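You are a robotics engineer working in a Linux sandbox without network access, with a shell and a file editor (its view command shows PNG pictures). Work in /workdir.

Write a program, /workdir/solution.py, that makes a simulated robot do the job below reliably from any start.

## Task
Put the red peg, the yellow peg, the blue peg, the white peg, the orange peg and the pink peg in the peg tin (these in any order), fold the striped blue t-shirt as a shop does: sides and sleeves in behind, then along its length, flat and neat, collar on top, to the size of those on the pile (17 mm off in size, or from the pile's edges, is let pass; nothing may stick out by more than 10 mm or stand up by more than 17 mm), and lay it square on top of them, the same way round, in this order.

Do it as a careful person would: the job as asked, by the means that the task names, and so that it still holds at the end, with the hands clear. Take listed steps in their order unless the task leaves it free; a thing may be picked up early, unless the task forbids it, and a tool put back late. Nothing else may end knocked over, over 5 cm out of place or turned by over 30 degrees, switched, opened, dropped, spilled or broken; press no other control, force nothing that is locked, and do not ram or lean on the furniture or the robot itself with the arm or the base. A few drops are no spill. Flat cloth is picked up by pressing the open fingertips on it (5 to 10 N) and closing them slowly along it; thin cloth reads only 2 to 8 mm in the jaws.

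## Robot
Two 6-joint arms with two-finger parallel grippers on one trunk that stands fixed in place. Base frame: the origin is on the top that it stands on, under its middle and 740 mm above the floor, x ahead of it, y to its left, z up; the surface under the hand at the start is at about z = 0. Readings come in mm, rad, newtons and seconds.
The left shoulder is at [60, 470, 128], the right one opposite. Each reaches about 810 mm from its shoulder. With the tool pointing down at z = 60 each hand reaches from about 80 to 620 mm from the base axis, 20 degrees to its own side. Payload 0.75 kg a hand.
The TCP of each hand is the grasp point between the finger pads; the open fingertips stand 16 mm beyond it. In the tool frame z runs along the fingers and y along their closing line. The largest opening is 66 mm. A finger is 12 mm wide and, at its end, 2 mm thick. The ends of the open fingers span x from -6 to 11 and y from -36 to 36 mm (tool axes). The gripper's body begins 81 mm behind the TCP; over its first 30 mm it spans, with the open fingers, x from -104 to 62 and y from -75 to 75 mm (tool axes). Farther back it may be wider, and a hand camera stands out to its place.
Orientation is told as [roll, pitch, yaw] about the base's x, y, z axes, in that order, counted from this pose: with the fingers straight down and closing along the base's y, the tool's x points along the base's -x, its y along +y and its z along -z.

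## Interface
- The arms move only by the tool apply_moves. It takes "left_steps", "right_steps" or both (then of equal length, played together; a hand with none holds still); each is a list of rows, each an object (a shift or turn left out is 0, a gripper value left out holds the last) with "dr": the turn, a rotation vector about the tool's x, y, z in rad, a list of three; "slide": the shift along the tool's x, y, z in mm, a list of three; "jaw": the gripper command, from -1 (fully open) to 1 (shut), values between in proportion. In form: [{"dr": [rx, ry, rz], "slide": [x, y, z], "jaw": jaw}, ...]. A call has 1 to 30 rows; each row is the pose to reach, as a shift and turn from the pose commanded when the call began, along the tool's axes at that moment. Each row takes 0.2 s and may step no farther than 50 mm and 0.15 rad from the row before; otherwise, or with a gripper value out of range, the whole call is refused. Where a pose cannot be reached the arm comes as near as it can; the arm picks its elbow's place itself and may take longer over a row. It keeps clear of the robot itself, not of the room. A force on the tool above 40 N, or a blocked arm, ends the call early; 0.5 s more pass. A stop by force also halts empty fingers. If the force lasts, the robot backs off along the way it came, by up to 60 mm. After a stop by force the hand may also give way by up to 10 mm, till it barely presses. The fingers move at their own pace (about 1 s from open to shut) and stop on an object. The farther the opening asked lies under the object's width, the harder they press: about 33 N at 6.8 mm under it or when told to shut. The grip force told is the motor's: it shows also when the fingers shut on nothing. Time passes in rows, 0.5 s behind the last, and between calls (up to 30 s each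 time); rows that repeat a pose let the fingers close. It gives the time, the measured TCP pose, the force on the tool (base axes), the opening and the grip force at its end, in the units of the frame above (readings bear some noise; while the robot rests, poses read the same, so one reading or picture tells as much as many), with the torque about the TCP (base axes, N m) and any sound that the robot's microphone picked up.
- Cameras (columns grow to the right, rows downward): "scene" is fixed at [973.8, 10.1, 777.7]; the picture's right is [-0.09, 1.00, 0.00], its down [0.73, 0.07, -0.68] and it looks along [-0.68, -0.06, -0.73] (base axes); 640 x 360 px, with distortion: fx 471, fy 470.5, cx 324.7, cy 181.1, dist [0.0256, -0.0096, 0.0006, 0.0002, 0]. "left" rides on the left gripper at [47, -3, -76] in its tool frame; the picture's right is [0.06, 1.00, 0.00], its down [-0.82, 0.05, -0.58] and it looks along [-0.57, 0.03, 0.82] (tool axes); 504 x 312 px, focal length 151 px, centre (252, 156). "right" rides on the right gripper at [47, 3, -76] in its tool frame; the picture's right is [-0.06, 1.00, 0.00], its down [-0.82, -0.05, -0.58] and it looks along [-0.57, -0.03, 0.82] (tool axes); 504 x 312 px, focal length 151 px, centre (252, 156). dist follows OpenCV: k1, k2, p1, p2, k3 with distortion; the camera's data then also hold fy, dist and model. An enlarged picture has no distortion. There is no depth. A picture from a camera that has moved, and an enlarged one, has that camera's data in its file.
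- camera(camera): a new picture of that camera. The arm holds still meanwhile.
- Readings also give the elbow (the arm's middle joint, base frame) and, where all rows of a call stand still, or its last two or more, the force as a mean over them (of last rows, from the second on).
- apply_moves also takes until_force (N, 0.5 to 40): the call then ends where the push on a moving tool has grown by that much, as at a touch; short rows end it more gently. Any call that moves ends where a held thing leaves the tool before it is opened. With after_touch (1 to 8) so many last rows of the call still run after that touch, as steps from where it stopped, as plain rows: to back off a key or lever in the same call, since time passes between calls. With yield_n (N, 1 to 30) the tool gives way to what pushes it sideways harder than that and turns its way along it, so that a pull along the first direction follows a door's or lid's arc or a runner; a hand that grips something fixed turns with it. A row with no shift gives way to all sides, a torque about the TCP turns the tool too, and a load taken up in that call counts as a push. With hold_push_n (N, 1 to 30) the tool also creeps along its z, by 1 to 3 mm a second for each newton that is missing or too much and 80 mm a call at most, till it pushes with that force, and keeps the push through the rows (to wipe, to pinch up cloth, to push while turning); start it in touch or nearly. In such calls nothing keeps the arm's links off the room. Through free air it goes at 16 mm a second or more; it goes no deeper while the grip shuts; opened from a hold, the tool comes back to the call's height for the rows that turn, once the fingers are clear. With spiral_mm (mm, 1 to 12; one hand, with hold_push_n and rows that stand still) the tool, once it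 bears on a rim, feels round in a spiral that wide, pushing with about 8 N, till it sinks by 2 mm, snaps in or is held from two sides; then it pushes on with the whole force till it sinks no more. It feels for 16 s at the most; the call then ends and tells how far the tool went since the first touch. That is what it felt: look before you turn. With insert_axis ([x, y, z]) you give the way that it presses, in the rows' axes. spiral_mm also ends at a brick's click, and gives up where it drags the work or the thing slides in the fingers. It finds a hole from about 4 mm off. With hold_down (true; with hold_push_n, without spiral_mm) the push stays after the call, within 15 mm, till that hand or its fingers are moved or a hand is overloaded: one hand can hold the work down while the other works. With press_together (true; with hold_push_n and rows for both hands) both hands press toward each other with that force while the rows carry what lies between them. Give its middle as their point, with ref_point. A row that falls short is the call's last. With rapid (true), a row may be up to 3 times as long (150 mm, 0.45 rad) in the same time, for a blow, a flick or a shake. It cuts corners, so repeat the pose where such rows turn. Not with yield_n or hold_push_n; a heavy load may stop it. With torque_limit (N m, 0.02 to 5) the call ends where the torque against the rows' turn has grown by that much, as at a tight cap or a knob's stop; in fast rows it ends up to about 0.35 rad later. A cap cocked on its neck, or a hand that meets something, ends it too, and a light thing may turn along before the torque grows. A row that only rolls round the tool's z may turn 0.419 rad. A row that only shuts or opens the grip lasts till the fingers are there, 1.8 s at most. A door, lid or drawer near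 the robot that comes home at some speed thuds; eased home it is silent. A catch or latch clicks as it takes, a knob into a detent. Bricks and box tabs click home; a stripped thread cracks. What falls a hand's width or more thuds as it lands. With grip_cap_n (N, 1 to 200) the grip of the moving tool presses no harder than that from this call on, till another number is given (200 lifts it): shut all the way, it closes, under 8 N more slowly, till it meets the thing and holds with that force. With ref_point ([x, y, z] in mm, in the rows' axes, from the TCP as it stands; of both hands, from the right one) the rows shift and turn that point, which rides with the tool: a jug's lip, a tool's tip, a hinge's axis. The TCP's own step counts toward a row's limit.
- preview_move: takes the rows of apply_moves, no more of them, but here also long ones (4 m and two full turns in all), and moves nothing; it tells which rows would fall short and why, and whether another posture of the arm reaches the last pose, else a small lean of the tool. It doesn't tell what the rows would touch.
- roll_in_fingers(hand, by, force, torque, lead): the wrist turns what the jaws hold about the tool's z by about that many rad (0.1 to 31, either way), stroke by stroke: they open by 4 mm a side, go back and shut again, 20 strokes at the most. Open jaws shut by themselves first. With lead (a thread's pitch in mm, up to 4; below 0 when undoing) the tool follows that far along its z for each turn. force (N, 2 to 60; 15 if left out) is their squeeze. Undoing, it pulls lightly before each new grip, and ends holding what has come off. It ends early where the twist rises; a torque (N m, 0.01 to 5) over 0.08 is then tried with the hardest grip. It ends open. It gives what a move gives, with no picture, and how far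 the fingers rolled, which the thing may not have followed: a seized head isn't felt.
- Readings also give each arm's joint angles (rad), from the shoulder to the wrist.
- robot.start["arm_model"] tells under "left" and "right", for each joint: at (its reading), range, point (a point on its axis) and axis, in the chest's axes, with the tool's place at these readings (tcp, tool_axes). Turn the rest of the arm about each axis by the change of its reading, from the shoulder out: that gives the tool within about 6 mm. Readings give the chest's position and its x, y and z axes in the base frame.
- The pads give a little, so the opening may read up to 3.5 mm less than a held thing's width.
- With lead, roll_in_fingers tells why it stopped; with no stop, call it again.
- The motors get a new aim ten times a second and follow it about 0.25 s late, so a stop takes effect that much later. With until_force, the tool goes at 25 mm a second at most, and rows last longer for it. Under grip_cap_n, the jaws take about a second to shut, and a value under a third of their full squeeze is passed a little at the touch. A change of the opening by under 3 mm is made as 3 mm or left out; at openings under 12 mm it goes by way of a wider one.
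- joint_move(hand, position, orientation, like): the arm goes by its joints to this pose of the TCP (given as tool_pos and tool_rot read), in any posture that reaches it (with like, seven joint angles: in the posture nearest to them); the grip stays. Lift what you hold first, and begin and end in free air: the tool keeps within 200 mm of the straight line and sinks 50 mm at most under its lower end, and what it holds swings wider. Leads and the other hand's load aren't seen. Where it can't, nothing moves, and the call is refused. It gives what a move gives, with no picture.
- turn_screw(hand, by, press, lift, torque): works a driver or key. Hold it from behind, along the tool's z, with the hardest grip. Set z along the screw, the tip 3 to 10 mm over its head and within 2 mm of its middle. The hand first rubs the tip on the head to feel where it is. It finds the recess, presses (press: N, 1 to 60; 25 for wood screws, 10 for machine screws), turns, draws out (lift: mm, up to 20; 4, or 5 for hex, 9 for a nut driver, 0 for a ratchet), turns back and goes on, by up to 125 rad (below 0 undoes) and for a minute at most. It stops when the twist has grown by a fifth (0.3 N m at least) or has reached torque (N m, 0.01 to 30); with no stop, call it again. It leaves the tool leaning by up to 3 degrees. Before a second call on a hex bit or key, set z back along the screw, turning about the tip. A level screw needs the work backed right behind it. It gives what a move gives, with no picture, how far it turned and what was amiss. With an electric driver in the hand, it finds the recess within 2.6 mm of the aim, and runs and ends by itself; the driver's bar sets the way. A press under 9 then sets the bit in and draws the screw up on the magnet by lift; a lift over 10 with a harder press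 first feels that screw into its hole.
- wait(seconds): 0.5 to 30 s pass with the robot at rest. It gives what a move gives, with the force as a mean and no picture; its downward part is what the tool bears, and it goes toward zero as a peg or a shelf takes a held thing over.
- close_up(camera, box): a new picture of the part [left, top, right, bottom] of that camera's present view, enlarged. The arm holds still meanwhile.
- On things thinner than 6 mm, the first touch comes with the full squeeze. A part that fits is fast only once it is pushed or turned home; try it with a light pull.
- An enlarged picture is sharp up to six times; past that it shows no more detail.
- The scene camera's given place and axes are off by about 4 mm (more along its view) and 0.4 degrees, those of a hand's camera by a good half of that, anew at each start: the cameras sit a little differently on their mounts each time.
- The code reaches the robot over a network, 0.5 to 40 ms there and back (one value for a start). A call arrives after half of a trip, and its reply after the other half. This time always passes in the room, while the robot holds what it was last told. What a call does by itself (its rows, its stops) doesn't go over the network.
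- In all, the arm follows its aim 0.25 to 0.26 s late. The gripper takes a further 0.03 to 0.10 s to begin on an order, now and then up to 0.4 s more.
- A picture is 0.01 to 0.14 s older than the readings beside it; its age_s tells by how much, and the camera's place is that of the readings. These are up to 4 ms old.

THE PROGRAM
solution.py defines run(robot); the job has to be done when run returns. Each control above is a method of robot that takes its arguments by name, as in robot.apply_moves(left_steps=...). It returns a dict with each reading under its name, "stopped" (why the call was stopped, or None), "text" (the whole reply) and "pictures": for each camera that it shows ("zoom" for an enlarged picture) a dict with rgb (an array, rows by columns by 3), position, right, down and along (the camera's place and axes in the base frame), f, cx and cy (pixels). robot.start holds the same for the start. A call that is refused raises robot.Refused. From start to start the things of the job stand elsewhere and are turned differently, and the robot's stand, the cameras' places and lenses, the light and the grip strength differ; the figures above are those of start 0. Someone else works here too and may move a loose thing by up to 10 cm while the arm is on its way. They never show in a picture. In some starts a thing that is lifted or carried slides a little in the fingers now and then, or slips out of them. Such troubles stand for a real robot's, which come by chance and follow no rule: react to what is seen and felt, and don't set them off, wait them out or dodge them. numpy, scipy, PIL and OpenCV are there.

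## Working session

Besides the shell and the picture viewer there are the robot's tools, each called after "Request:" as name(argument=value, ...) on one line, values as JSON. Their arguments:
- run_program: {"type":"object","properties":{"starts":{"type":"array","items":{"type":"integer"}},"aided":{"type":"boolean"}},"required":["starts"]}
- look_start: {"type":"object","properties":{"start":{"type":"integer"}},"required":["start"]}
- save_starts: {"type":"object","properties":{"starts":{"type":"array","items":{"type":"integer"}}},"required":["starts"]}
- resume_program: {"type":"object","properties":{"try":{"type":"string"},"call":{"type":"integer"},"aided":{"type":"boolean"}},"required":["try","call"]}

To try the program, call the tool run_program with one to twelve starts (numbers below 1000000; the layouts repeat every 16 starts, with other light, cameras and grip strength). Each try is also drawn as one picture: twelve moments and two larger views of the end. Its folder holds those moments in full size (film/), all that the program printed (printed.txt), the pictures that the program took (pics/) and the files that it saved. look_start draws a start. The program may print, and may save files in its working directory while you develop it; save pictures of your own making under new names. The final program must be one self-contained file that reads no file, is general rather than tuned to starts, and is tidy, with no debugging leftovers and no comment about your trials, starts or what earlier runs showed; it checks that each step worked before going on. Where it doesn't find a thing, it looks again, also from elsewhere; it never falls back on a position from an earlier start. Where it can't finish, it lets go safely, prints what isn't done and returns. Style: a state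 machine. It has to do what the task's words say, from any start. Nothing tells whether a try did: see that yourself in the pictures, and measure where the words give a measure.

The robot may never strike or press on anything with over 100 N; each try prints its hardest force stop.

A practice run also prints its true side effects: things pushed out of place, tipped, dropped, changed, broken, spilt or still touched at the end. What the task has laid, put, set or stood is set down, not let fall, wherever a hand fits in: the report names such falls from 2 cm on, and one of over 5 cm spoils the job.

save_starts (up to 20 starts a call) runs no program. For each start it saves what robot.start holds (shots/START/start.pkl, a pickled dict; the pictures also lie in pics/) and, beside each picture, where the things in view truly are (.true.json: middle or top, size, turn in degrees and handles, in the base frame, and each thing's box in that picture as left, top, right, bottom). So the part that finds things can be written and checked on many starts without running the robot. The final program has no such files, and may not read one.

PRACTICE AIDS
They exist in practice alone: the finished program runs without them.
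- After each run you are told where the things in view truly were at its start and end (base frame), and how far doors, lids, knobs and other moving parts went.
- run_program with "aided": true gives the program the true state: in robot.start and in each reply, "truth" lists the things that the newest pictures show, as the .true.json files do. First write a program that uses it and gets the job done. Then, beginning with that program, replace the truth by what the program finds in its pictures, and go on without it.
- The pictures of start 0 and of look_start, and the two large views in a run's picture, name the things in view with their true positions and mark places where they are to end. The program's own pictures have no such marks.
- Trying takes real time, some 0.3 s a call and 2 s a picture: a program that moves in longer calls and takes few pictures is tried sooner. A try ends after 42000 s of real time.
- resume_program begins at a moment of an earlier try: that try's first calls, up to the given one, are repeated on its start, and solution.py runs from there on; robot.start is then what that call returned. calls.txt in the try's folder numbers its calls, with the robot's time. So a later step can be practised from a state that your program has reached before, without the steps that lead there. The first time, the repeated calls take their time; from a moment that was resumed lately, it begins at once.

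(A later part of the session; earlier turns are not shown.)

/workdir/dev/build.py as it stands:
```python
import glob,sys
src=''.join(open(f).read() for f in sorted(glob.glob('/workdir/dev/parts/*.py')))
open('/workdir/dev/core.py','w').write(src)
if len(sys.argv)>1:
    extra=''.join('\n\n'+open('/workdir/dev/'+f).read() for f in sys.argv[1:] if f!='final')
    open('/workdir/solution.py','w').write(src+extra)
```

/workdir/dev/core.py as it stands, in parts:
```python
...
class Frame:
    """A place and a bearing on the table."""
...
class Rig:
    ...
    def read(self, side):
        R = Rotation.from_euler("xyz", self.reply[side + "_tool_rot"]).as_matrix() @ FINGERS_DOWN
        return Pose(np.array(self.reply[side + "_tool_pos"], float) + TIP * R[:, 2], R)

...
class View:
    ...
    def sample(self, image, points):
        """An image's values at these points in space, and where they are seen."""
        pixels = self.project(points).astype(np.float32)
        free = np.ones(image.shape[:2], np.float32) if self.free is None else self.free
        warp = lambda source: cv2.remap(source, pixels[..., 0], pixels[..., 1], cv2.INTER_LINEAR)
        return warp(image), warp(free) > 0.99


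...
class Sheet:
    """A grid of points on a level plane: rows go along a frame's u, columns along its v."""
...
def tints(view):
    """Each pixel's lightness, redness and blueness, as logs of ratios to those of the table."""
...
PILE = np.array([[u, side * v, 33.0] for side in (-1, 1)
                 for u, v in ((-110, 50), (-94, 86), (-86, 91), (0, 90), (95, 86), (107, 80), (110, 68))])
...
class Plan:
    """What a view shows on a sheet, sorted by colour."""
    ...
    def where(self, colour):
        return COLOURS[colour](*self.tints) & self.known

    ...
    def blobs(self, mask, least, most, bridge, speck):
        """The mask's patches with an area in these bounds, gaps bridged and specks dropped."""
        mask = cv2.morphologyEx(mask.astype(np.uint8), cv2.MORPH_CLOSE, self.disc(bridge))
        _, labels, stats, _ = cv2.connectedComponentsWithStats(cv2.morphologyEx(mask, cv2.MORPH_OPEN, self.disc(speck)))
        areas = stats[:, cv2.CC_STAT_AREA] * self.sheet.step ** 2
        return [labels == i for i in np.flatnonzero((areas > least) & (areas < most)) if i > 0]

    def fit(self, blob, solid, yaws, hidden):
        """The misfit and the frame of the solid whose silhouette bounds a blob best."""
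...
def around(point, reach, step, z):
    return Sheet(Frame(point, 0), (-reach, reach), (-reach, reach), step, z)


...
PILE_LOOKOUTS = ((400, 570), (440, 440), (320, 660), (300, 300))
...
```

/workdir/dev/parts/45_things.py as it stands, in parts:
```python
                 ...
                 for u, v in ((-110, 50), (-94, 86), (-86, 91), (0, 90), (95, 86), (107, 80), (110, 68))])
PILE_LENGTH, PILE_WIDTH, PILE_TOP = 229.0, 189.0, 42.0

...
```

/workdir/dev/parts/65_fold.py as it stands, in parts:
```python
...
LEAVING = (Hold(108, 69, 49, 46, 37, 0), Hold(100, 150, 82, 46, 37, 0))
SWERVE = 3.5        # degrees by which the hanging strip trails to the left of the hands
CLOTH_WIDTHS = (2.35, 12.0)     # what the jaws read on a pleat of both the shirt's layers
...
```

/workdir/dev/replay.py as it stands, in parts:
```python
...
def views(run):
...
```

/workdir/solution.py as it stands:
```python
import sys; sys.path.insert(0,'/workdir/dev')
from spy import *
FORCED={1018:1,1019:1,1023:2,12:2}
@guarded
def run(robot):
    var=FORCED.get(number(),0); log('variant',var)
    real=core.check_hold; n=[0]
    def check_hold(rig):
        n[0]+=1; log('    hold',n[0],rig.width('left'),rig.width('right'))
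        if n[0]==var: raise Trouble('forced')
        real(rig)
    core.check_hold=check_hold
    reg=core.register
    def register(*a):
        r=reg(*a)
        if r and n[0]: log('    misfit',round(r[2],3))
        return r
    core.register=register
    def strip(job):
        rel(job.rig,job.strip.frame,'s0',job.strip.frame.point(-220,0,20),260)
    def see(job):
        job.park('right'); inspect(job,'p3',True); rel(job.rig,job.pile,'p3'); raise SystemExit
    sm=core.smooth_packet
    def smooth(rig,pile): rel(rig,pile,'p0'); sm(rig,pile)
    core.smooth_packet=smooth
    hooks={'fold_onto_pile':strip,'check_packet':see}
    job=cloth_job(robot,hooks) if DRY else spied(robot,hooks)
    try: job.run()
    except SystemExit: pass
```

View /workdir/dev/m1.png

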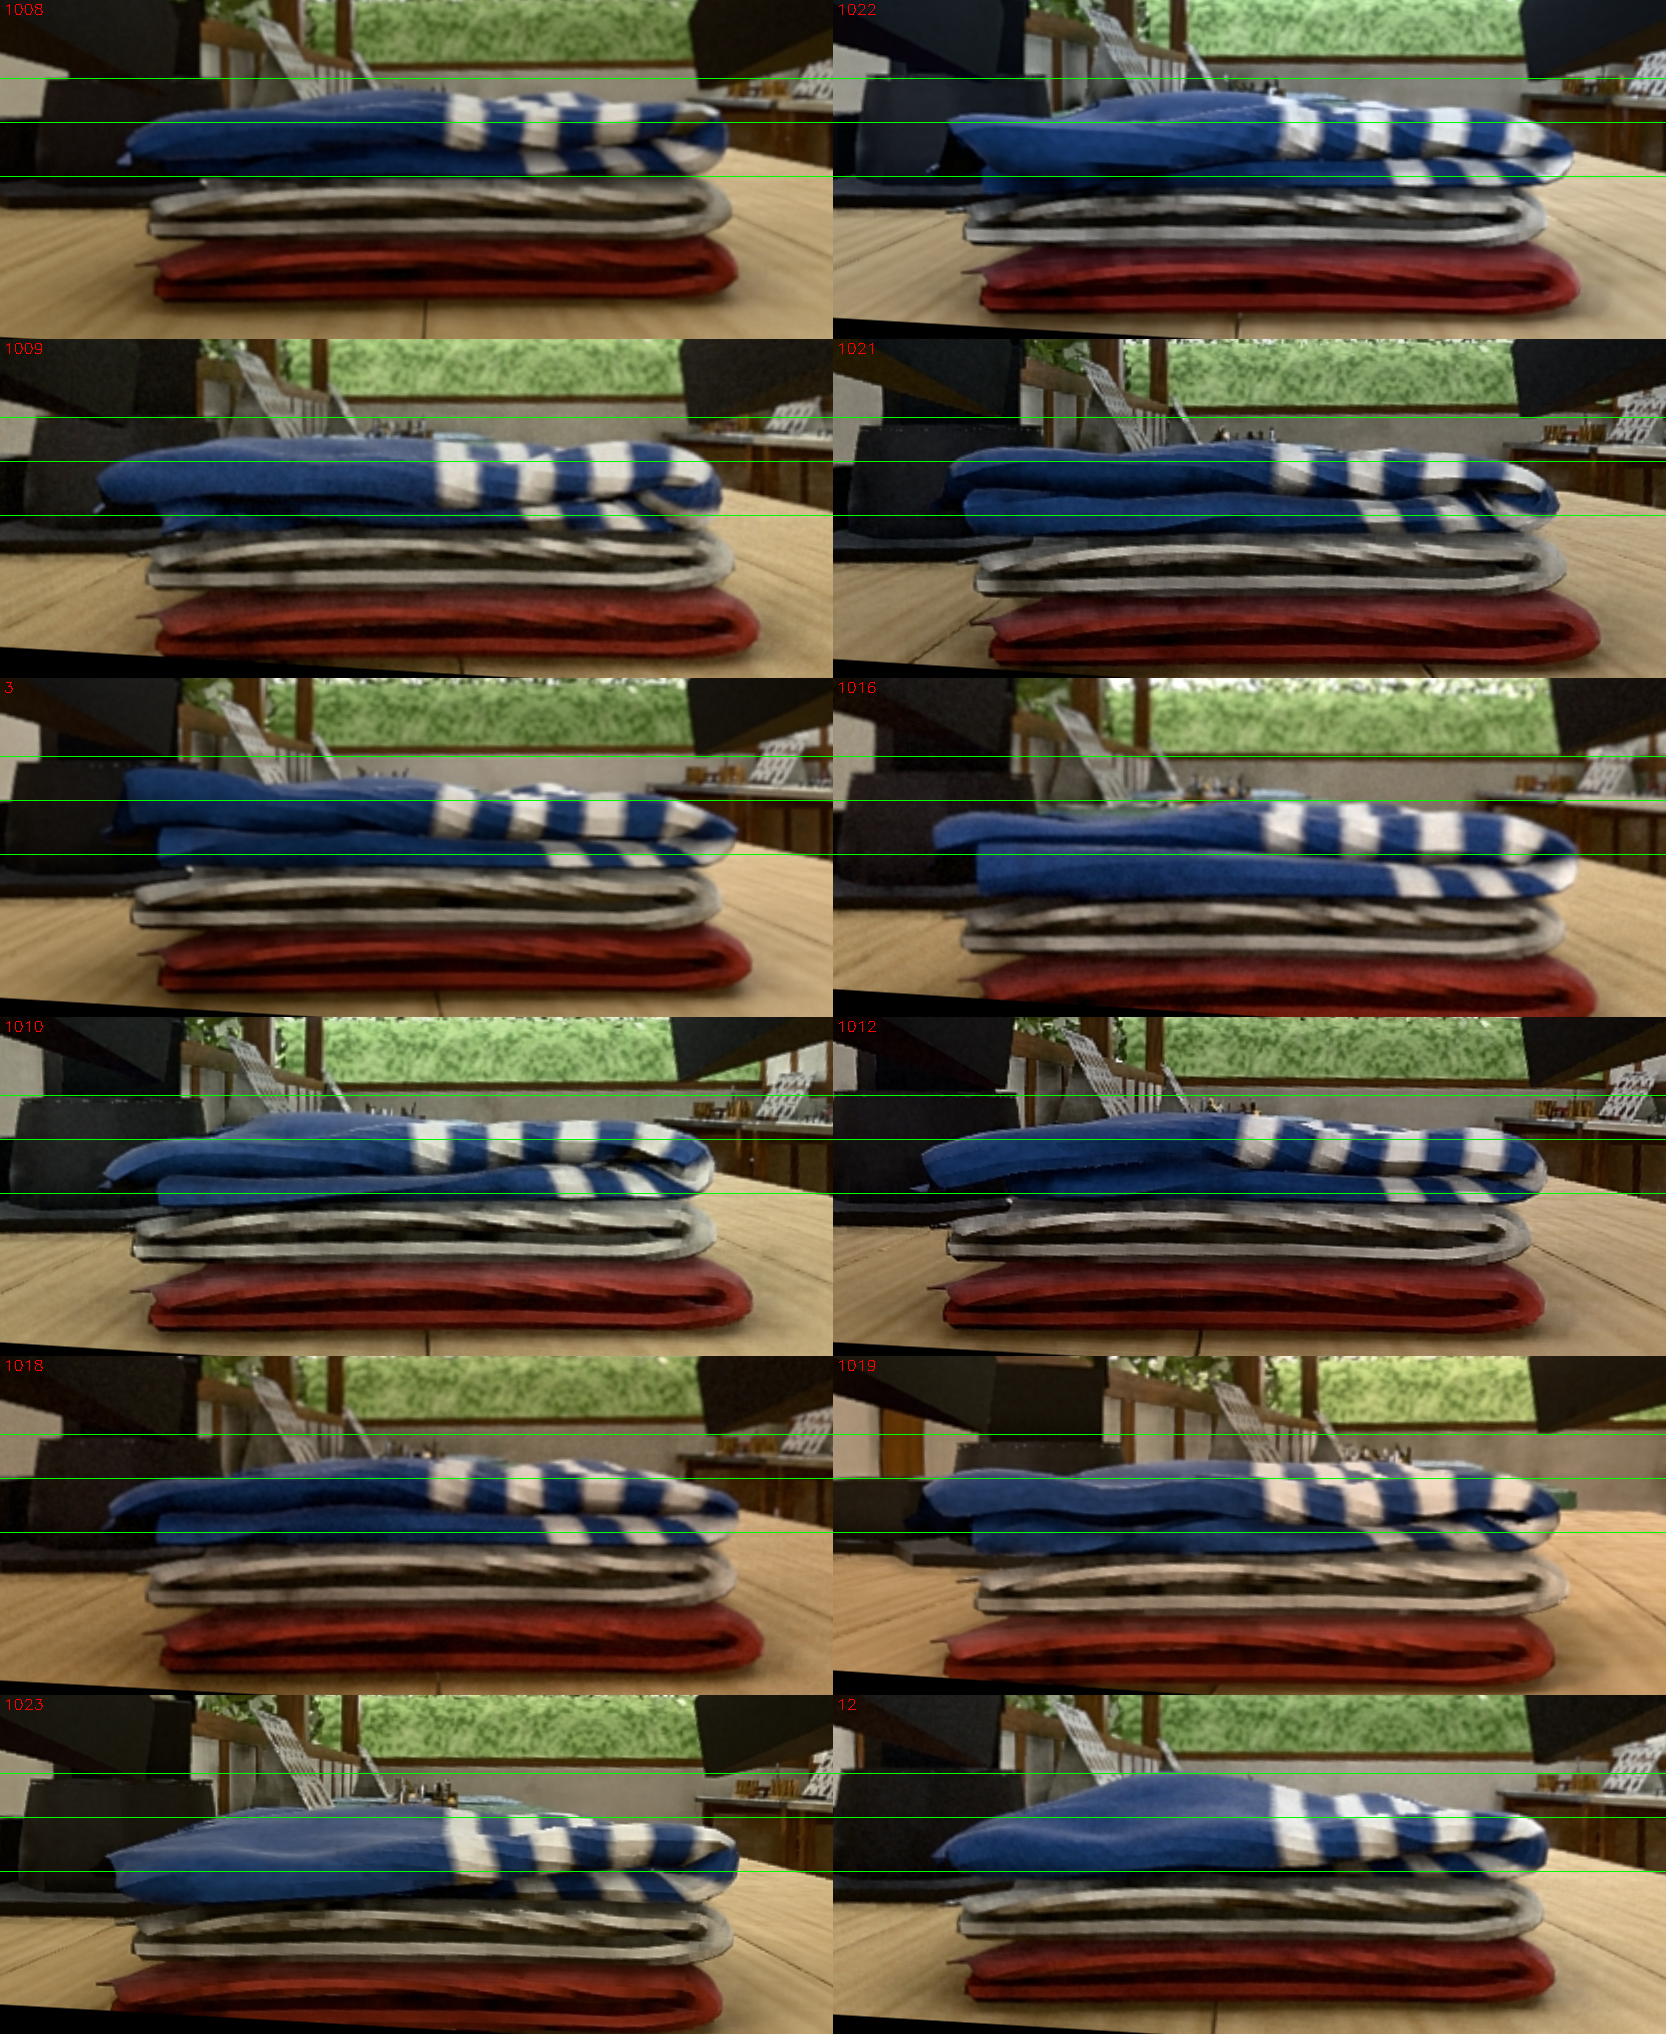

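```bash
cd /workdir/dev; python3 - <<'E'
def sub(fn,a,b):
    s=open(fn).read(); assert s.count(a)==1,(fn,a,s.count(a)); open(fn,'w').write(s.replace(a,b))
f='parts/65_fold.py'
sub(f,'SWERVE = 3.5        # degrees by which the hanging strip trails to the left of the hands','SWERVE = 3.5        # degrees that the lay is turned, as the outstretched right arm trails the left')
E
python3 build.py final; cp ../solution.py sol_034.py; python3 -m pyflakes ../solution.py 2>&1 | head; awk 'length>130' ../solution.py; grep -n "open(\|pickle\|import " ../solution.py; sed -n '/^# -* folding/,/^# -* the job/p' ../solution.py; head -c 1500 ../runs/033_start1022/calls.txt; python3 - <<'E'
import re,ast
s=open('/workdir/solution.py').read(); t=ast.parse(s)
names=[n.name for n in ast.walk(t) if isinstance(n,(ast.FunctionDef,ast.ClassDef))]+[x.id for n in t.body if isinstance(n,ast.Assign) for g in n.targets for x in ast.walk(g) if isinstance(x,ast.Name)]
print('unused',[n for n in names if len(re.findall(r'\b'+n+r'\b',s))<2], len(s.splitlines()))
E
```

```text
python3.13: No module named pyflakes
2:from collections import Counter, namedtuple
4:import cv2
5:import numpy as np
6:from scipy.optimize import least_squares
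7:from scipy.spatial.transform import Rotation
# ---------------------------------------------------------------- folding

SIDE_GRIPS = {"right": -403.0, "left": -22.0}       # where along the shirt each hand lifts its right fold
STRIP_WIDTHS = {"right": 180.0, "left": 182.0}
SIDE_LEANS = {"right": 0.0, "left": 42.0}           # the left hand pinches at the lean that its reach demands later
SIDE_TENSION = {"right": -5.0, "left": 5.0}
SMOOTHING_SPOTS = {"right": -365.0, "left": -90.0}
MIDDLE_GRIP = -218.0

# How the hands hold the strip by its middle: their place along it, their height and their distance from its
# middle line, the right and the left hand's inward lean, and how far the fingers trail backward.
# Held this far in, the sleeves stay behind the front while it hangs.
Hold = namedtuple("Hold", "u z reach right left trail")
PINCHED = Hold(MIDDLE_GRIP, 6, 40, 38, 35, 0)
LIFTING = (Hold(MIDDLE_GRIP, 20, 42, 40, 36, 0), Hold(MIDDLE_GRIP - 8, 85, 43, 62, 50, -10),
           Hold(MIDDLE_GRIP - 22, 170, 43, 62, 50, -15), Hold(MIDDLE_GRIP - 30, 255, 43, 62, 50, -10))
LAYING = (Hold(-148, 272, 43, 62, 50, 22), Hold(-148, 217, 43, 62, 50, 22), Hold(-82, 212, 43, 62, 50, 22),
          Hold(-5, 142, 44, 62, 50, 18), Hold(62, 80, 48, 54, 43, 8), Hold(87, 66, 49, 46, 37, 0))
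LEAVING = (Hold(108, 69, 49, 46, 37, 0), Hold(100, 150, 82, 46, 37, 0))
SWERVE = 3.5        # degrees that the lay is turned, as the outstretched right arm trails the left
CLOTH_WIDTHS = (2.35, 12.0)     # what the jaws read on a pleat of both the shirt's layers
PINCH_PRESS, PAT_PRESS, STROKE_PRESS = 7.0, 7.0, 3.0
TRUNK_CLEARANCE = 105.0


def follow(rig, waypoints, pace):
    rig.go({side: [poses[side] for poses in waypoints] for side in waypoints[0]}, pace=pace)


def pinch_pose(arm, point, yaw):
    """The pose within reach that best pinches across this bearing."""
    options = sorted(((spin / 12) ** 2 + ((lean - SIDE_LEANS[arm.side]) / 35) ** 2, spin, lean)
                     for spin in np.arange(-45.0, 46.0, 3.0) for lean in np.arange(-50.0, 51.0, 2.0))
    for _, spin, lean in options:
        pose = Pose(point, attitude(yaw + spin, lean))
        if arm.stretch(pose) <= MOST_STRETCH and (pose.p - HAND * pose.R[:, 2])[0] > TRUNK_CLEARANCE:
            return pose
    raise Trouble(f"the shirt is out of the {arm.side} hand's reach")


def pinch(rig, poses, opening):
    """Presses the open fingertips on the cloth and closes them along it."""
    rig.go({side: [Step(raised(pose, 70), opening)] for side, pose in poses.items()}, pace=45)
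    rig.go({side: [raised(pose, 12)] * 2 for side, pose in poses.items()}, pace=20)
    for side, pose in poses.items():
        rig.arms[side].trim[:2] += 0.8 * (pose.p - rig.pose(side).p)[:2]
    rig.play({side: [Step(raised(pose, 5))] + [Step(pose, None, PINCH_PRESS * share) for share in (0, 0.5, 1, 1)]
              for side, pose in poses.items()})
    rig.play({side: [Step(pose, opening * (0.8 - 0.2 * i), PINCH_PRESS + i % 2 - 0.5) for i in range(5)]
              + [Step(pose, None, PINCH_PRESS / 2)] for side, pose in poses.items()})


def check_hold(rig):
    for side in rig.arms:
        if not CLOTH_WIDTHS[0] < rig.width(side) < CLOTH_WIDTHS[1]:
            raise Trouble(f"the {side} hand has no good hold of the cloth")


def let_go(rig, sides, opening, rise=80.0):
    rig.play({side: [Step(rig.goal(side), opening)] for side in sides})
    rig.go({side: [raised(rig.goal(side), rise)] for side in sides})


def stroke(rig, starts, ends, press):
    """Draws the fingertips over the cloth."""
    follow(rig, [{side: Step(raised(pose, 40), 36.0) for side, pose in starts.items()}] * 2, 30)
    rig.play({side: [Step(raised(start, 8)), Step(start)]
              + [Step(blend(start, ends[side], t), None, press) for t in (0, 0, 0, 0.33, 0.67, 1, 1)]
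              + [Step(raised(ends[side], z)) for z in (12, 26, 40)] for side, start in starts.items()})


def draw_flat(rig, shirt, side):
    """Draws the open shirt's right side outward, which takes the ridge of a hand's pinch out of it."""
    start, end = (Pose(shirt.point(SMOOTHING_SPOTS[side], v, 3), attitude(shirt.yaw, SIDE_LEANS[side])) for v in (-127, -160))
    rig.travel(side, raised(start, 120))
    stroke(rig, {side: start}, {side: end}, PINCH_PRESS)
    rig.go({side: [raised(end, 120)]}, pace=45)


def lay_strip(rig, poses, place):
    """Lifts the shirt by its right fold and lays it down in a Z: left side, then the front over both sides."""
    def lifted(height):
        return {side: Pose(pose.p + SIDE_TENSION[side] * place.u + height * (UP + 0.1 * place.v), pose.R)
                for side, pose in poses.items()}

    def route(side, way):
        width = STRIP_WIDTHS[side]
        short, fold = 180.0 - width, 17.0 - width / 2
        points = {"up": [(-95 - short, 280), (-115 - short, 362 - short / 2)] + [(-115 - short, 362 - short / 2)] * 2,
                  "over": [(v - short, z - short / 2) for v, z in ((-105, 338), (-60, 320), (-20, 285))]
                  + [(fold + width + 9, width + 4)],
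                  "back": [(fold + 72, 75), (fold + 18, 22), (fold, 12)]}[way]
        return [Pose(place.point(SIDE_GRIPS[side] + SIDE_TENSION[side], v, z), attitude(place.yaw, SIDE_LEANS[side]))
                for v, z in points]

    follow(rig, [{side: raised(pose, 10) for side, pose in poses.items()}, lifted(40)], 15)
    check_hold(rig)
    follow(rig, [lifted(107)], 30)
    check_hold(rig)
    for way, pace in (("up", 30), ("over", 22), ("back", 22)):
        rig.go({side: route(side, way) for side in poses}, pace=pace)


def middle_poses(frame, hold):
    """The hands either side of a frame's middle line, closing along it."""
    trail = turn(np.radians(hold.trail) * frame.v)
    return {"right": Pose(frame.point(hold.u, -hold.reach, hold.z), trail @ attitude(frame.yaw + 84, hold.right)),
            "left": Pose(frame.point(hold.u, hold.reach, hold.z), trail @ attitude(frame.yaw - 90, hold.left))}


def lay_on_pile(rig, strip, pile):
    """Lifts the strip by its middle, so that it hangs in half, and draws it over the pile's edge onto its top."""
    way = pile.moved(LAYING[-1].u, yaw=SWERVE).moved(-LAYING[-1].u)
    laying, leaving = ([middle_poses(way, hold) for hold in holds] for holds in (LAYING, LEAVING))
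    for stage in ([middle_poses(strip, hold) for hold in LIFTING], laying[:1]):
        follow(rig, stage, 30)
        check_hold(rig)
    follow(rig, laying[1:], 20)
    rig.play({side: [Step(rig.goal(side), 50.0)] for side in rig.arms})
    follow(rig, leaving, 14)


def pat(rig, spots, opening):
    """Presses the open fingertips of both hands on the cloth, at one pair of poses after another."""
    def steps(pose):
        return ([Step(raised(pose, 35), opening), Step(raised(pose, 8))]
                + [Step(pose, None, PAT_PRESS * share) for share in (0, 0.5, 1, 1)] + [Step(raised(pose, z)) for z in (12, 35)])

    follow(rig, [{side: Step(raised(pose, 60), opening) for side, pose in spots[0].items()}], 45)
    rig.play({side: [step for poses in spots for step in steps(poses[side])] for side in rig.arms})


def smooth_packet(rig, pile):
    """Strokes the pinches' pleats out of the fold, then pats the shirt flat."""
    stroke(rig, *(middle_poses(pile, Hold(76, 60, reach, 39, 35, 0)) for reach in (42, 54)), STROKE_PRESS)
    spots = [middle_poses(pile, Hold(u, 58, reach, lean, lean - 3, 0))
             for u, reach, lean in ((64, 51, 32), (64, 74, 24), (-8, 70, 24), (-8, 30, 43), (64, 30, 43))]
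    pat(rig, spots, FULL_OPENING)
    follow(rig, [middle_poses(pile, Hold(76, 170, 90, 30, 26, 0))], 45)


# ---------------------------------------------------------------- the job
1 2.2 s joint_move
2 3.9 s joint_move
3 3.9 s camera
4 6.5 s joint_move
5 6.5 s camera
6 8.7 s joint_move
7 8.7 s camera
8 10.4 s joint_move
9 10.4 s camera
10 12.4 s joint_move
11 12.5 s camera
12 14.2 s joint_move
13 14.2 s camera
14 16.0 s joint_move
15 16.1 s camera
16 18.4 s joint_move
17 20.6 s joint_move
18 20.6 s camera
19 22.6 s joint_move
20 22.7 s camera
21 24.3 s joint_move
22 24.4 s camera
23 26.4 s joint_move
24 26.4 s camera
25 28.1 s joint_move
26 28.2 s camera
27 30.1 s joint_move
28 30.1 s camera
29 32.7 s joint_move
30 33.5 s joint_move
31 33.6 s camera
32 33.6 s close_up
33 35.9 s joint_move
34 35.9 s camera
35 37.3 s joint_move
36 38.4 s apply_moves
37 38.5 s camera
38 40.1 s apply_moves
39 41.5 s apply_moves
40 42.6 s apply_moves
41 43.9 s apply_moves
42 46.1 s apply_moves
43 46.1 s camera
44 47.1 s apply_moves
45 48.3 s apply_moves
46 51.2 s apply_moves
47 52.1 s apply_moves
48 53.5 s apply_moves
49 55.1 s joint_move
50 56.2 s apply_moves
51 56.3 s camera
52 57.9 s apply_moves
53 59.2 s apply_moves
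54 60.4 s apply_moves
55 61.7 s apply_moves
56 63.7 s apply_moves
57 63.7 s camera
58 64.7 s apply_moves
59 65.8 s apply_moves
60 68.8 s apply_moves
61 69.7 s apply_moves
62 71.1 s apply_moves
63 73.0 s joint_move
64 74.2 s apply_moves
65 74.2 s camera
66 75.8 s apply_moves
67 77.2 s apply_moves
68 78.3 s apply_moves
69 79.8 s apply_moves
70 82.5 s apply_moves
71 82.6 s camera
72 83.6 s apply_moves
73 84.7 s apply_moves
74 87.7 s apply_moves
75 88.6 s apply_munused ['PILE_TOP'] 1396
```

```bash
cd /workdir/dev; sed -i 's/^PILE_LENGTH, PILE_WIDTH, PILE_TOP = 229.0, 189.0, 42.0/PILE_LENGTH, PILE_WIDTH = 229.0, 189.0/' parts/45_things.py; grep -n PILE_TOP *.py parts/*.py | grep -v "^sol_\|^core" | head; python3 build.py final; cp ../solution.py sol_034.py; python3 -c "import runpy; runpy.run_path('/workdir/solution.py'); print('ok')"
```

```text
ok
```

Request:
run_program(starts=[2004,2005,2006,2007,2008,2009,2010,2011,2012,2013,2014,2015])

```text
start 2004: the program ran to its end; ended at 301 s after 193 calls; force stops 0; side effects: none; picture: runs/034_start2004/film.png
truly, at the start (base frame, mm): peg middle [558.0, -262.0, 8.0], turned 71.0 degrees; tin top [201.0, -198.0, 4.0], turned 83.0 degrees; peg middle [564.0, -126.0, 8.0], turned -116.0 degrees; peg middle [385.0, -116.0, 8.0], turned 99.0 degrees; peg middle [525.0, -28.0, 8.0], turned 93.0 degrees; peg middle [412.0, -292.0, 8.0], turned -109.0 degrees; peg middle [460.0, -41.0, 8.0], turned 93.0 degrees; striped blue t-shirt middle [334.0, 200.0, 2.0], its own corners (two of the hem, then the upper outer ends) [[565.0, 33.0, 2.0], [566.0, 366.0, 2.0], [219.0, 452.0, 3.0], [219.0, -52.0, 3.0]], the middle of its top edge [131.0, 200.0, 2.0], 100% lying open; peg tin middle [201.0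, -198.0, 25.0], turned 83.0 degrees
truly, at the end (base frame, mm): peg middle [188.0, -196.0, 12.0], turned 82.0 degrees; tin top [201.0, -198.0, 4.0], turned 83.0 degrees; peg middle [216.0, -218.0, 29.0], turned 175.0 degrees; peg middle [247.0, -203.0, 12.0], turned 85.0 degrees; peg middle [202.0, -177.0, 29.0], turned -8.0 degrees; peg middle [159.0, -194.0, 12.0], turned -96.0 degrees; peg middle [216.0, -199.0, 12.0], turned 84.0 degrees; striped blue t-shirt middle [373.0, 625.0, 55.0], its own corners (two of the hem, then the upper outer ends) [[297.0, 591.0, 51.0], [277.0, 617.0, 44.0], [320.0, 606.0, 47.0], [324.0, 687.0, 57.0]], the middle of its top edge [260.0, 611.0, 44.0], 26% lying open; folded cream t-shirt middle [368.0, 622.0, 31.0], turned 101.0 degrees; folded red t-shirt middle [364.0, 610.0, 10.0], turned 100.0 degrees; peg tin middle [201.0, -198.0, 25.0], turned 83.0 degrees
Done.

start 2005: the program ran to its end; ended at 302 s after 188 calls; force stops 0; side effects: none; picture: runs/034_start2005/film.png
truly, at the start (base frame, mm): peg middle [620.0, -318.0, 8.0], turned 88.0 degrees; tin top [282.0, -254.0, 4.0], turned 125.0 degrees; peg middle [591.0, -67.0, 8.0], turned -79.0 degrees; peg middle [612.0, -221.0, 8.0], turned 79.0 degrees; peg middle [546.0, -176.0, 8.0], turned 90.0 degrees; peg middle [430.0, -209.0, 8.0], turned -89.0 degrees; peg middle [462.0, -67.0, 8.0], turned 143.0 degrees; striped blue t-shirt middle [384.0, 150.0, 2.0], its own corners (two of the hem, then the upper outer ends) [[615.0, -17.0, 2.0], [616.0, 316.0, 2.0], [269.0, 402.0, 3.0], [269.0, -102.0, 3.0]], the middle of its top edge [181.0, 150.0, 2.0], 100% lying open; peg tin middle [282.0, -254.0, 25.0], turned 125.0 degrees
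truly, at the end (base frame, mm): peg middle [293.0, -248.0, 12.0], turned 126.0 degrees; tin top [282.0, -254.0, 4.0], turned 125.0 degrees; peg middle [286.0, -225.0, 29.0], turned -145.0 degrees; peg middle [288.0, -271.0, 29.0], turned 29.0 degrees; peg middle [316.0, -230.0, 12.0], turned 125.0 degrees; peg middle [246.0, -279.0, 12.0], turned -54.0 degrees; peg middle [266.0, -264.0, 12.0], turned -55.0 degrees; striped blue t-shirt middle [358.0, 567.0, 54.0], its own corners (two of the hem, then the upper outer ends) [[255.0, 601.0, 53.0], [277.0, 637.0, 51.0], [307.0, 578.0, 57.0], [373.0, 639.0, 60.0]], the middle of its top edge [259.0, 618.0, 54.0], 26% lying open; folded cream t-shirt middle [354.0, 568.0, 31.0], turned 58.0 degrees; peg tin middle [282.0, -254.0, 25.0], turned 125.0 degrees; folded red t-shirt middle [346.0, 567.0, 10.0], turned 58.0 degrees
Done.

start 2006: the program ran to its end; ended at 310 s after 197 calls; force stops 0; side effects: none; picture: runs/034_start2006/film.png
truly, at the start (base frame, mm): peg middle [584.0, -321.0, 8.0], turned 90.0 degrees; tin top [319.0, -237.0, 4.0], turned 55.0 degrees; peg middle [568.0, -114.0, 8.0], turned -102.0 degrees; peg middle [532.0, -327.0, 8.0], turned 81.0 degrees; peg middle [515.0, -144.0, 8.0], turned 99.0 degrees; peg middle [479.0, -284.0, 8.0], turned -86.0 degrees; peg middle [383.0, -66.0, 8.0], turned 110.0 degrees; striped blue t-shirt middle [338.0, 144.0, 2.0], its own corners (two of the hem, then the upper outer ends) [[566.0, -27.0, 2.0], [573.0, 306.0, 2.0], [228.0, 398.0, 3.0], [218.0, -106.0, 3.0]], the middle of its top edge [135.0, 148.0, 2.0], 100% lying open; peg tin middle [319.0, -237.0, 25.0], turned 55.0 degrees
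truly, at the end (base frame, mm): peg middle [332.0, -245.0, 12.0], turned 57.0 degrees; tin top [319.0, -237.0, 4.0], turned 55.0 degrees; peg middle [346.0, -230.0, 29.0], turned 146.0 degrees; peg middle [306.0, -230.0, 12.0], turned 55.0 degrees; peg middle [311.0, -253.0, 29.0], turned -36.0 degrees; peg middle [283.0, -213.0, 12.0], turned -125.0 degrees; peg middle [356.0, -261.0, 12.0], turned 56.0 degrees; striped blue t-shirt middle [397.0, 578.0, 54.0], its own corners (two of the hem, then the upper outer ends) [[295.0, 605.0, 53.0], [316.0, 632.0, 51.0], [356.0, 609.0, 53.0], [395.0, 651.0, 56.0]], the middle of its top edge [301.0, 632.0, 46.0], 26% lying open; folded cream t-shirt middle [391.0, 576.0, 31.0], turned 62.0 degrees; folded red t-shirt middle [385.0, 575.0, 10.0], turned 61.0 degrees; peg tin middle [319.0, -237.0, 25.0], turned 55.0 degrees
pick_peg: the blue peg was not caught
Done.

start 2007: the program ran to its end; ended at 293 s after 189 calls; force stops 0; side effects: none; picture: runs/034_start2007/film.png
truly, at the start (base frame, mm): peg middle [627.0, -329.0, 8.0], turned 77.0 degrees; tin top [334.0, -294.0, 4.0], turned 100.0 degrees; peg middle [604.0, -167.0, 8.0], turned -83.0 degrees; peg middle [576.0, -376.0, 8.0], turned 84.0 degrees; peg middle [456.0, -167.0, 8.0], turned 93.0 degrees; peg middle [525.0, -332.0, 8.0], turned 97.0 degrees; peg middle [512.0, -174.0, 8.0], turned 109.0 degrees; striped blue t-shirt middle [384.0, 100.0, 2.0], its own corners (two of the hem, then the upper outer ends) [[615.0, -67.0, 2.0], [616.0, 266.0, 2.0], [269.0, 352.0, 3.0], [269.0, -152.0, 3.0]], the middle of its top edge [181.0, 100.0, 2.0], 100% lying open; peg tin middle [334.0, -294.0, 25.0], turned 100.0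 degrees
truly, at the end (base frame, mm): peg middle [335.0, -315.0, 29.0], turned 9.0 degrees; tin top [334.0, -294.0, 4.0], turned 100.0 degrees; peg middle [328.0, -272.0, 29.0], turned -170.0 degrees; peg middle [317.0, -296.0, 12.0], turned 99.0 degrees; peg middle [375.0, -286.0, 12.0], turned 100.0 degrees; peg middle [286.0, -302.0, 12.0], turned 98.0 degrees; peg middle [346.0, -294.0, 12.0], turned 96.0 degrees; striped blue t-shirt middle [498.0, 478.0, 53.0], its own corners (two of the hem, then the upper outer ends) [[406.0, 445.0, 52.0], [389.0, 484.0, 49.0], [451.0, 456.0, 57.0], [461.0, 540.0, 63.0]], the middle of its top edge [387.0, 465.0, 50.0], 27% lying open; peg tin middle [334.0, -294.0, 25.0], turned 100.0 degrees; folded cream t-shirt middle [492.0, 477.0, 31.0], turned 97.0 degrees; folded red t-shirt middle [485.0, 469.0, 10.0], turned 96.0 degrees
Done.

start 2008: the program ran to its end; ended at 298 s after 184 calls; force stops 0; side effects: none; picture: runs/034_start2008/film.png
truly, at the start (base frame, mm): peg middle [578.0, -233.0, 8.0], turned -96.0 degrees; tin top [223.0, -184.0, 4.0], turned 65.0 degrees; peg middle [573.0, -118.0, 8.0], turned 10.0 degrees; peg middle [514.0, -232.0, 8.0], turned 73.0 degrees; peg middle [383.0, -81.0, 8.0], turned 101.0 degrees; peg middle [366.0, -192.0, 8.0], turned -80.0 degrees; peg middle [479.0, -96.0, 8.0], turned 62.0 degrees; striped blue t-shirt middle [334.0, 200.0, 2.0], its own corners (two of the hem, then the upper outer ends) [[565.0, 33.0, 2.0], [566.0, 366.0, 2.0], [219.0, 452.0, 3.0], [219.0, -52.0, 3.0]], the middle of its top edge [131.0, 200.0, 2.0], 100% lying open; peg tin middle [223.0, -184.0, 25.0], turned 65.0 degrees
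truly, at the end (base frame, mm): peg middle [212.0, -200.0, 29.0], turned 157.0 degrees; tin top [223.0, -184.0, 4.0], turned 65.0 degrees; peg middle [244.0, -171.0, 29.0], turned -26.0 degrees; peg middle [210.0, -177.0, 12.0], turned 65.0 degrees; peg middle [263.0, -201.0, 12.0], turned 65.0 degrees; peg middle [184.0, -167.0, 12.0], turned -114.0 degrees; peg middle [237.0, -190.0, 12.0], turned 63.0 degrees; striped blue t-shirt middle [381.0, 617.0, 53.0], its own corners (two of the hem, then the upper outer ends) [[308.0, 569.0, 46.0], [285.0, 596.0, 49.0], [330.0, 570.0, 53.0], [315.0, 651.0, 61.0]], the middle of its top edge [275.0, 584.0, 46.0], 28% lying open; folded cream t-shirt middle [378.0, 620.0, 31.0], turned 105.0 degrees; folded red t-shirt middle [376.0, 608.0, 10.0], turned 105.0 degrees; peg tin middle [223.0, -184.0, 25.0], turned 65.0 degrees
Done.

start 2009: the program ran to its end; ended at 312 s after 193 calls; force stops 0; side effects: none; picture: runs/034_start2009/film.png
truly, at the start (base frame, mm): peg middle [638.0, -274.0, 8.0], turned 95.0 degrees; tin top [250.0, -209.0, 4.0], turned 102.0 degrees; peg middle [586.0, -67.0, 8.0], turned -85.0 degrees; peg middle [581.0, -333.0, 8.0], turned 106.0 degrees; peg middle [572.0, -211.0, 8.0], turned 106.0 degrees; peg middle [397.0, -257.0, 8.0], turned -74.0 degrees; peg middle [428.0, -152.0, 8.0], turned 81.0 degrees; striped blue t-shirt middle [367.0, 137.0, 2.0], its own corners (two of the hem, then the upper outer ends) [[598.0, -26.0, 7.0], [598.0, 304.0, 2.0], [252.0, 389.0, 2.0], [253.0, -116.0, 3.0]], the middle of its top edge [164.0, 137.0, 2.0], 100% lying open; peg tin middle [250.0, -209.0, 25.0], turned 102.0 degrees
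truly, at the end (base frame, mm): peg middle [255.0, -229.0, 29.0], turned 14.0 degrees; tin top [250.0, -209.0, 4.0], turned 102.0 degrees; peg middle [245.0, -191.0, 29.0], turned -167.0 degrees; peg middle [235.0, -213.0, 12.0], turned -76.0 degrees; peg middle [266.0, -205.0, 12.0], turned 103.0 degrees; peg middle [210.0, -219.0, 12.0], turned -77.0 degrees; peg middle [294.0, -199.0, 12.0], turned 102.0 degrees; striped blue t-shirt middle [428.0, 566.0, 53.0], its own corners (two of the hem, then the upper outer ends) [[368.0, 482.0, 51.0], [351.0, 515.0, 55.0], [379.0, 547.0, 50.0], [349.0, 578.0, 58.0]], the middle of its top edge [327.0, 513.0, 47.0], 28% lying open; folded cream t-shirt middle [420.0, 564.0, 31.0], turned 124.0 degrees; folded red t-shirt middle [421.0, 563.0, 10.0], turned 123.0 degrees; peg tin middle [250.0, -209.0, 25.0], turned 102.0 degrees
Done.

start 2010: the program ran to its end; ended at 294 s after 182 calls; force stops 0; side effects: none; picture: runs/034_start2010/film.png
truly, at the start (base frame, mm): peg middle [565.0, -211.0, 8.0], turned 87.0 degrees; tin top [200.0, -184.0, 4.0], turned 89.0 degrees; peg middle [546.0, -28.0, 8.0], turned 98.0 degrees; peg middle [505.0, -253.0, 8.0], turned 81.0 degrees; peg middle [525.0, -141.0, 8.0], turned 88.0 degrees; peg middle [338.0, -148.0, 8.0], turned -105.0 degrees; peg middle [446.0, -47.0, 8.0], turned 68.0 degrees; striped blue t-shirt middle [334.0, 200.0, 2.0], its own corners (two of the hem, then the upper outer ends) [[565.0, 33.0, 2.0], [566.0, 366.0, 2.0], [219.0, 452.0, 3.0], [219.0, -52.0, 3.0]], the middle of its top edge [131.0, 200.0, 2.0], 100% lying open; peg tin middle [200.0, -184.0, 25.0], turned 89.0 degrees
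truly, at the end (base frame, mm): peg middle [186.0, -186.0, 12.0], turned 86.0 degrees; tin top [200.0, -184.0, 4.0], turned 89.0 degrees; peg middle [216.0, -164.0, 29.0], turned 0.0 degrees; peg middle [244.0, -185.0, 12.0], turned 90.0 degrees; peg middle [214.0, -184.0, 12.0], turned 92.0 degrees; peg middle [158.0, -183.0, 12.0], turned -90.0 degrees; peg middle [200.0, -203.0, 29.0], turned 0.0 degrees; striped blue t-shirt middle [421.0, 571.0, 53.0], its own corners (two of the hem, then the upper outer ends) [[326.0, 523.0, 49.0], [320.0, 571.0, 50.0], [370.0, 581.0, 52.0], [365.0, 622.0, 55.0]], the middle of its top edge [309.0, 566.0, 46.0], 27% lying open; folded cream t-shirt middle [413.0, 573.0, 31.0], turned 95.0 degrees; folded red t-shirt middle [406.0, 565.0, 10.0], turned 95.0 degrees; peg tin middle [200.0, -184.0, 25.0], turned 89.0 degrees
Done.

start 2011: the program ran to its end; ended at 289 s after 184 calls; force stops 0; side effects: none; picture: runs/034_start2011/film.png
truly, at the start (base frame, mm): peg middle [548.0, -251.0, 8.0], turned -93.0 degrees; tin top [293.0, -233.0, 4.0], turned 61.0 degrees; peg middle [555.0, -116.0, 8.0], turned -101.0 degrees; peg middle [501.0, -251.0, 8.0], turned 81.0 degrees; peg middle [507.0, -151.0, 8.0], turned 97.0 degrees; peg middle [450.0, -288.0, 8.0], turned -87.0 degrees; peg middle [392.0, -59.0, 8.0], turned 69.0 degrees; striped blue t-shirt middle [334.0, 200.0, 2.0], its own corners (two of the hem, then the upper outer ends) [[565.0, 33.0, 2.0], [566.0, 366.0, 2.0], [219.0, 452.0, 3.0], [219.0, -52.0, 3.0]], the middle of its top edge [131.0, 200.0, 2.0], 100% lying open; peg tin middle [293.0, -233.0, 25.0], turned 61.0 degrees
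truly, at the end (base frame, mm): peg middle [306.0, -240.0, 12.0], turned -118.0 degrees; tin top [293.0, -233.0, 4.0], turned 61.0 degrees; peg middle [302.0, -213.0, 29.0], turned 151.0 degrees; peg middle [332.0, -253.0, 12.0], turned 60.0 degrees; peg middle [285.0, -249.0, 29.0], turned -29.0 degrees; peg middle [257.0, -212.0, 12.0], turned -117.0 degrees; peg middle [281.0, -226.0, 12.0], turned 60.0 degrees; striped blue t-shirt middle [322.0, 611.0, 54.0], its own corners (two of the hem, then the upper outer ends) [[232.0, 602.0, 46.0], [220.0, 645.0, 47.0], [267.0, 620.0, 47.0], [297.0, 678.0, 62.0]], the middle of its top edge [210.0, 622.0, 44.0], 27% lying open; folded cream t-shirt middle [319.0, 612.0, 31.0], turned 84.0 degrees; folded red t-shirt middle [307.0, 613.0, 10.0], turned 83.0 degrees; peg tin middle [293.0, -233.0, 25.0], turned 61.0 degrees
Done.

start 2012: the program ran to its end; ended at 218 s after 167 calls; force stops 0; side effects: none; picture: runs/034_start2012/film.png
truly, at the start (base frame, mm): peg middle [578.0, -381.0, 8.0], turned 97.0 degrees; tin top [244.0, -294.0, 4.0], turned 93.0 degrees; peg middle [569.0, -241.0, 8.0], turned -92.0 degrees; peg middle [377.0, -272.0, 8.0], turned 120.0 degrees; peg middle [512.0, -274.0, 8.0], turned 120.0 degrees; peg middle [462.0, -386.0, 8.0], turned -113.0 degrees; peg middle [406.0, -155.0, 8.0], turned 101.0 degrees; striped blue t-shirt middle [334.0, 100.0, 2.0], its own corners (two of the hem, then the upper outer ends) [[565.0, -67.0, 2.0], [566.0, 266.0, 2.0], [219.0, 352.0, 3.0], [219.0, -152.0, 3.0]], the middle of its top edge [131.0, 100.0, 2.0], 100% lying open; peg tin middle [244.0, -294.0, 25.0], turned 93.0 degrees
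truly, at the end (base frame, mm): peg middle [247.0, -315.0, 29.0], turned 2.0 degrees; tin top [244.0, -294.0, 4.0], turned 93.0 degrees; peg middle [243.0, -276.0, 29.0], turned -176.0 degrees; peg middle [202.0, -297.0, 12.0], turned 93.0 degrees; peg middle [259.0, -296.0, 12.0], turned -86.0 degrees; peg middle [288.0, -294.0, 12.0], turned -86.0 degrees; peg middle [229.0, -295.0, 12.0], turned 92.0 degrees; striped blue t-shirt middle [315.0, 33.0, 7.0], its own corners (two of the hem, then the upper outer ends) [[544.0, 8.0, 2.0], [542.0, 37.0, 1.0], [197.0, -30.0, 1.0], [207.0, 101.0, 5.0]], the middle of its top edge [116.0, 36.0, 2.0], 49% lying open; peg tin middle [244.0, -294.0, 25.0], turned 93.0 degrees; folded cream t-shirt middle [354.0, 540.0, 31.0], turned 106.0 degrees; folded red t-shirt middle [345.0, 529.0, 10.0], turned 104.0 degrees
fetch_pile: the pile was not found
fetch_pile: the pile was not found
fetch_pile: the pile was not found
Not done: lay the folded shirt square on the pile

start 2013: the program ran to its end; ended at 314 s after 192 calls; force stops 0; side effects: none; picture: runs/034_start2013/film.png
truly, at the start (base frame, mm): peg middle [611.0, -312.0, 8.0], turned 79.0 degrees; tin top [357.0, -237.0, 4.0], turned 78.0 degrees; peg middle [536.0, -67.0, 8.0], turned -113.0 degrees; peg middle [562.0, -327.0, 8.0], turned 84.0 degrees; peg middle [624.0, -85.0, 8.0], turned 70.0 degrees; peg middle [571.0, -206.0, 8.0], turned -116.0 degrees; peg middle [485.0, -77.0, 8.0], turned 92.0 degrees; striped blue t-shirt middle [407.0, 142.0, 2.0], its own corners (two of the hem, then the upper outer ends) [[642.0, -20.0, 2.0], [635.0, 313.0, 2.0], [288.0, 392.0, 2.0], [297.0, -113.0, 3.0]], the middle of its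 top edge [204.0, 138.0, 2.0], 100% lying open; peg tin middle [357.0, -237.0, 25.0], turned 78.0 degrees
truly, at the end (base frame, mm): peg middle [397.0, -249.0, 12.0], turned 77.0 degrees; tin top [357.0, -237.0, 4.0], turned 78.0 degrees; peg middle [360.0, -260.0, 29.0], turned 169.0 degrees; peg middle [311.0, -226.0, 12.0], turned 75.0 degrees; peg middle [360.0, -216.0, 29.0], turned -11.0 degrees; peg middle [340.0, -235.0, 12.0], turned -102.0 degrees; peg middle [370.0, -240.0, 12.0], turned 79.0 degrees; striped blue t-shirt middle [430.0, 576.0, 53.0], its own corners (two of the hem, then the upper outer ends) [[342.0, 519.0, 45.0], [335.0, 559.0, 51.0], [376.0, 573.0, 50.0], [369.0, 618.0, 60.0]], the middle of its top edge [330.0, 534.0, 52.0], 27% lying open; folded cream t-shirt middle [425.0, 571.0, 31.0], turned 107.0 degrees; folded red t-shirt middle [419.0, 566.0, 10.0], turned 107.0 degrees; peg tin middle [357.0, -237.0, 25.0], turned 78.0 degrees
Done.

start 2014: the program ran to its end; ended at 289 s after 184 calls; force stops 0; side effects: none; picture: runs/034_start2014/film.png
truly, at the start (base frame, mm): peg middle [586.0, -254.0, 8.0], turned 96.0 degrees; tin top [265.0, -208.0, 4.0], turned 89.0 degrees; peg middle [555.0, -114.0, 8.0], turned -105.0 degrees; peg middle [406.0, -143.0, 8.0], turned 89.0 degrees; peg middle [504.0, -50.0, 8.0], turned 85.0 degrees; peg middle [469.0, -236.0, 8.0], turned -108.0 degrees; peg middle [446.0, -15.0, 8.0], turned 87.0 degrees; striped blue t-shirt middle [334.0, 200.0, 2.0], its own corners (two of the hem, then the upper outer ends) [[565.0, 33.0, 2.0], [566.0, 366.0, 2.0], [219.0, 452.0, 3.0], [219.0, -52.0, 3.0]], the middle of its top edge [131.0, 200.0, 2.0], 100%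 lying open; peg tin middle [265.0, -208.0, 25.0], turned 89.0 degrees
truly, at the end (base frame, mm): peg middle [247.0, -209.0, 12.0], turned 89.0 degrees; tin top [265.0, -208.0, 4.0], turned 89.0 degrees; peg middle [265.0, -188.0, 29.0], turned 178.0 degrees; peg middle [220.0, -207.0, 12.0], turned 91.0 degrees; peg middle [267.0, -227.0, 29.0], turned -1.0 degrees; peg middle [307.0, -209.0, 12.0], turned -90.0 degrees; peg middle [278.0, -207.0, 12.0], turned 88.0 degrees; striped blue t-shirt middle [460.0, 595.0, 54.0], its own corners (two of the hem, then the upper outer ends) [[374.0, 573.0, 58.0], [361.0, 605.0, 55.0], [415.0, 570.0, 55.0], [396.0, 639.0, 60.0]], the middle of its top edge [349.0, 603.0, 49.0], 27% lying open; folded cream t-shirt middle [459.0, 599.0, 31.0], turned 90.0 degrees; folded red t-shirt middle [455.0, 592.0, 10.0], turned 89.0 degrees; peg tin middle [265.0, -208.0, 25.0], turned 89.0 degrees
Done.

start 2015: the program ran to its end; ended at 353 s after 217 calls; force stops 0; side effects: none; picture: runs/034_start2015/film.png
truly, at the start (base frame, mm): peg middle [569.0, -291.0, 8.0], turned 51.0 degrees; tin top [174.0, -209.0, 4.0], turned 83.0 degrees; peg middle [570.0, -152.0, 8.0], turned -90.0 degrees; peg middle [395.0, -225.0, 8.0], turned 74.0 degrees; peg middle [516.0, -72.0, 8.0], turned 88.0 degrees; peg middle [406.0, -329.0, 8.0], turned -52.0 degrees; peg middle [465.0, -195.0, 8.0], turned 98.0 degrees; striped blue t-shirt middle [334.0, 150.0, 2.0], its own corners (two of the hem, then the upper outer ends) [[565.0, -17.0, 2.0], [565.0, 316.0, 2.0], [219.0, 402.0, 3.0], [219.0, -102.0, 3.0]], the middle of its top edge [131.0, 150.0, 2.0], 100% lying open; peg tin middle [174.0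, -209.0, 25.0], turned 83.0 degrees
truly, at the end (base frame, mm): peg middle [187.0, -211.0, 12.0], turned 83.0 degrees; tin top [174.0, -209.0, 4.0], turned 83.0 degrees; peg middle [178.0, -230.0, 29.0], turned 173.0 degrees; peg middle [215.0, -214.0, 12.0], turned 85.0 degrees; peg middle [177.0, -189.0, 29.0], turned -9.0 degrees; peg middle [129.0, -203.0, 12.0], turned 83.0 degrees; peg middle [159.0, -208.0, 12.0], turned 80.0 degrees; striped blue t-shirt middle [328.0, 599.0, 53.0], its own corners (two of the hem, then the upper outer ends) [[214.0, 600.0, 49.0], [239.0, 646.0, 51.0], [277.0, 618.0, 53.0], [332.0, 675.0, 60.0]], the middle of its top edge [227.0, 652.0, 47.0], 27% lying open; folded cream t-shirt middle [321.0, 595.0, 31.0], turned 69.0 degrees; folded red t-shirt middle [311.0, 596.0, 10.0], turned 69.0 degrees; peg tin middle [174.0, -209.0, 25.0], turned 83.0 degrees
pick_peg: the blue peg was not caught
Done.
```

```bash
cd /workdir/dev; python3 - <<'E'
import sys; sys.argv=sys.argv[:1]
from replay import *
shirt,V=views('/workdir/runs/034_start2012')
print([n for n,s,v in V][-20:])
ims=[]
i=max(k for k in range(len(V)-1) if V[k][1]=='left' and V[k+1][1]=='right' and int(V[k+1][0][:3])==int(V[k][0][:3])+1)
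for (n,s,v),t in zip(V[i+2:i+6],PILE_LOOKOUTS):
    plan=Plan(v,around(t,300,2.,33.)); hidden=~plan.known|plan.where('dark')
    B=plan.blobs(plan.where('cream'),3000,500000,7.,19.); print(n,[(b.sum()*4,(lambda r:(round(r[0],1),r[1] and (r[1].origin.round(),round(r[1].yaw))))(plan.fit(b,PILE,(-40,0,40),hidden))) for b in B])
    im=v.sample(v.rgb,plan.sheet.points)[0][...,::-1].copy(); o=im.copy(); o[plan.where('cream')]=(0,255,0); o[hidden]=(0,0,255)
    ims.append(cv2.resize(np.vstack([im,o]),None,fx=1.35,fy=1.35))
    p=Plan(v,Sheet(Frame((354,540),16),(-60,60),(-50,50),2.,33.)); print('  tints',np.percentile(p.tints.reshape(3,-1),[10,50,90],axis=1).round(2).T.tolist())
cv2.imwrite('m2.png',np.hstack(ims))
E
```

```text
['111_right', '119_right', '128_right', '135_right', '143_right', '147_left', '165_left', '166_right', '168_left', '170_left', '173_left', '175_left', '178_left', '180_left', '182_left', '184_left', '188_left', '190_left', '192_left', '194_left']
168_left [(np.int64(34736), (5.7, (array([344., 551.,   0.]), 17)))]
  tints [[0.04, 0.08, 0.09], [-0.14, -0.13, -0.13], [0.25, 0.25, 0.25]]
170_left [(np.int64(22008), (13.0, (array([346., 553.,   0.]), 20)))]
  tints [[-0.02, 0.05, 0.06], [-0.14, -0.14, 0.0], [0.0, 0.24, 0.25]]
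173_left [(np.int64(34216), (3.8, (array([345., 551.,   0.]), 18)))]
  tints [[0.02, 0.07, 0.08], [-0.14, -0.13, -0.13], [0.25, 0.26, 0.26]]
175_left []
  tints [[0.0, 0.0, 0.0], [0.0, 0.0, 0.0], [0.0, 0.0, 0.0]]
```

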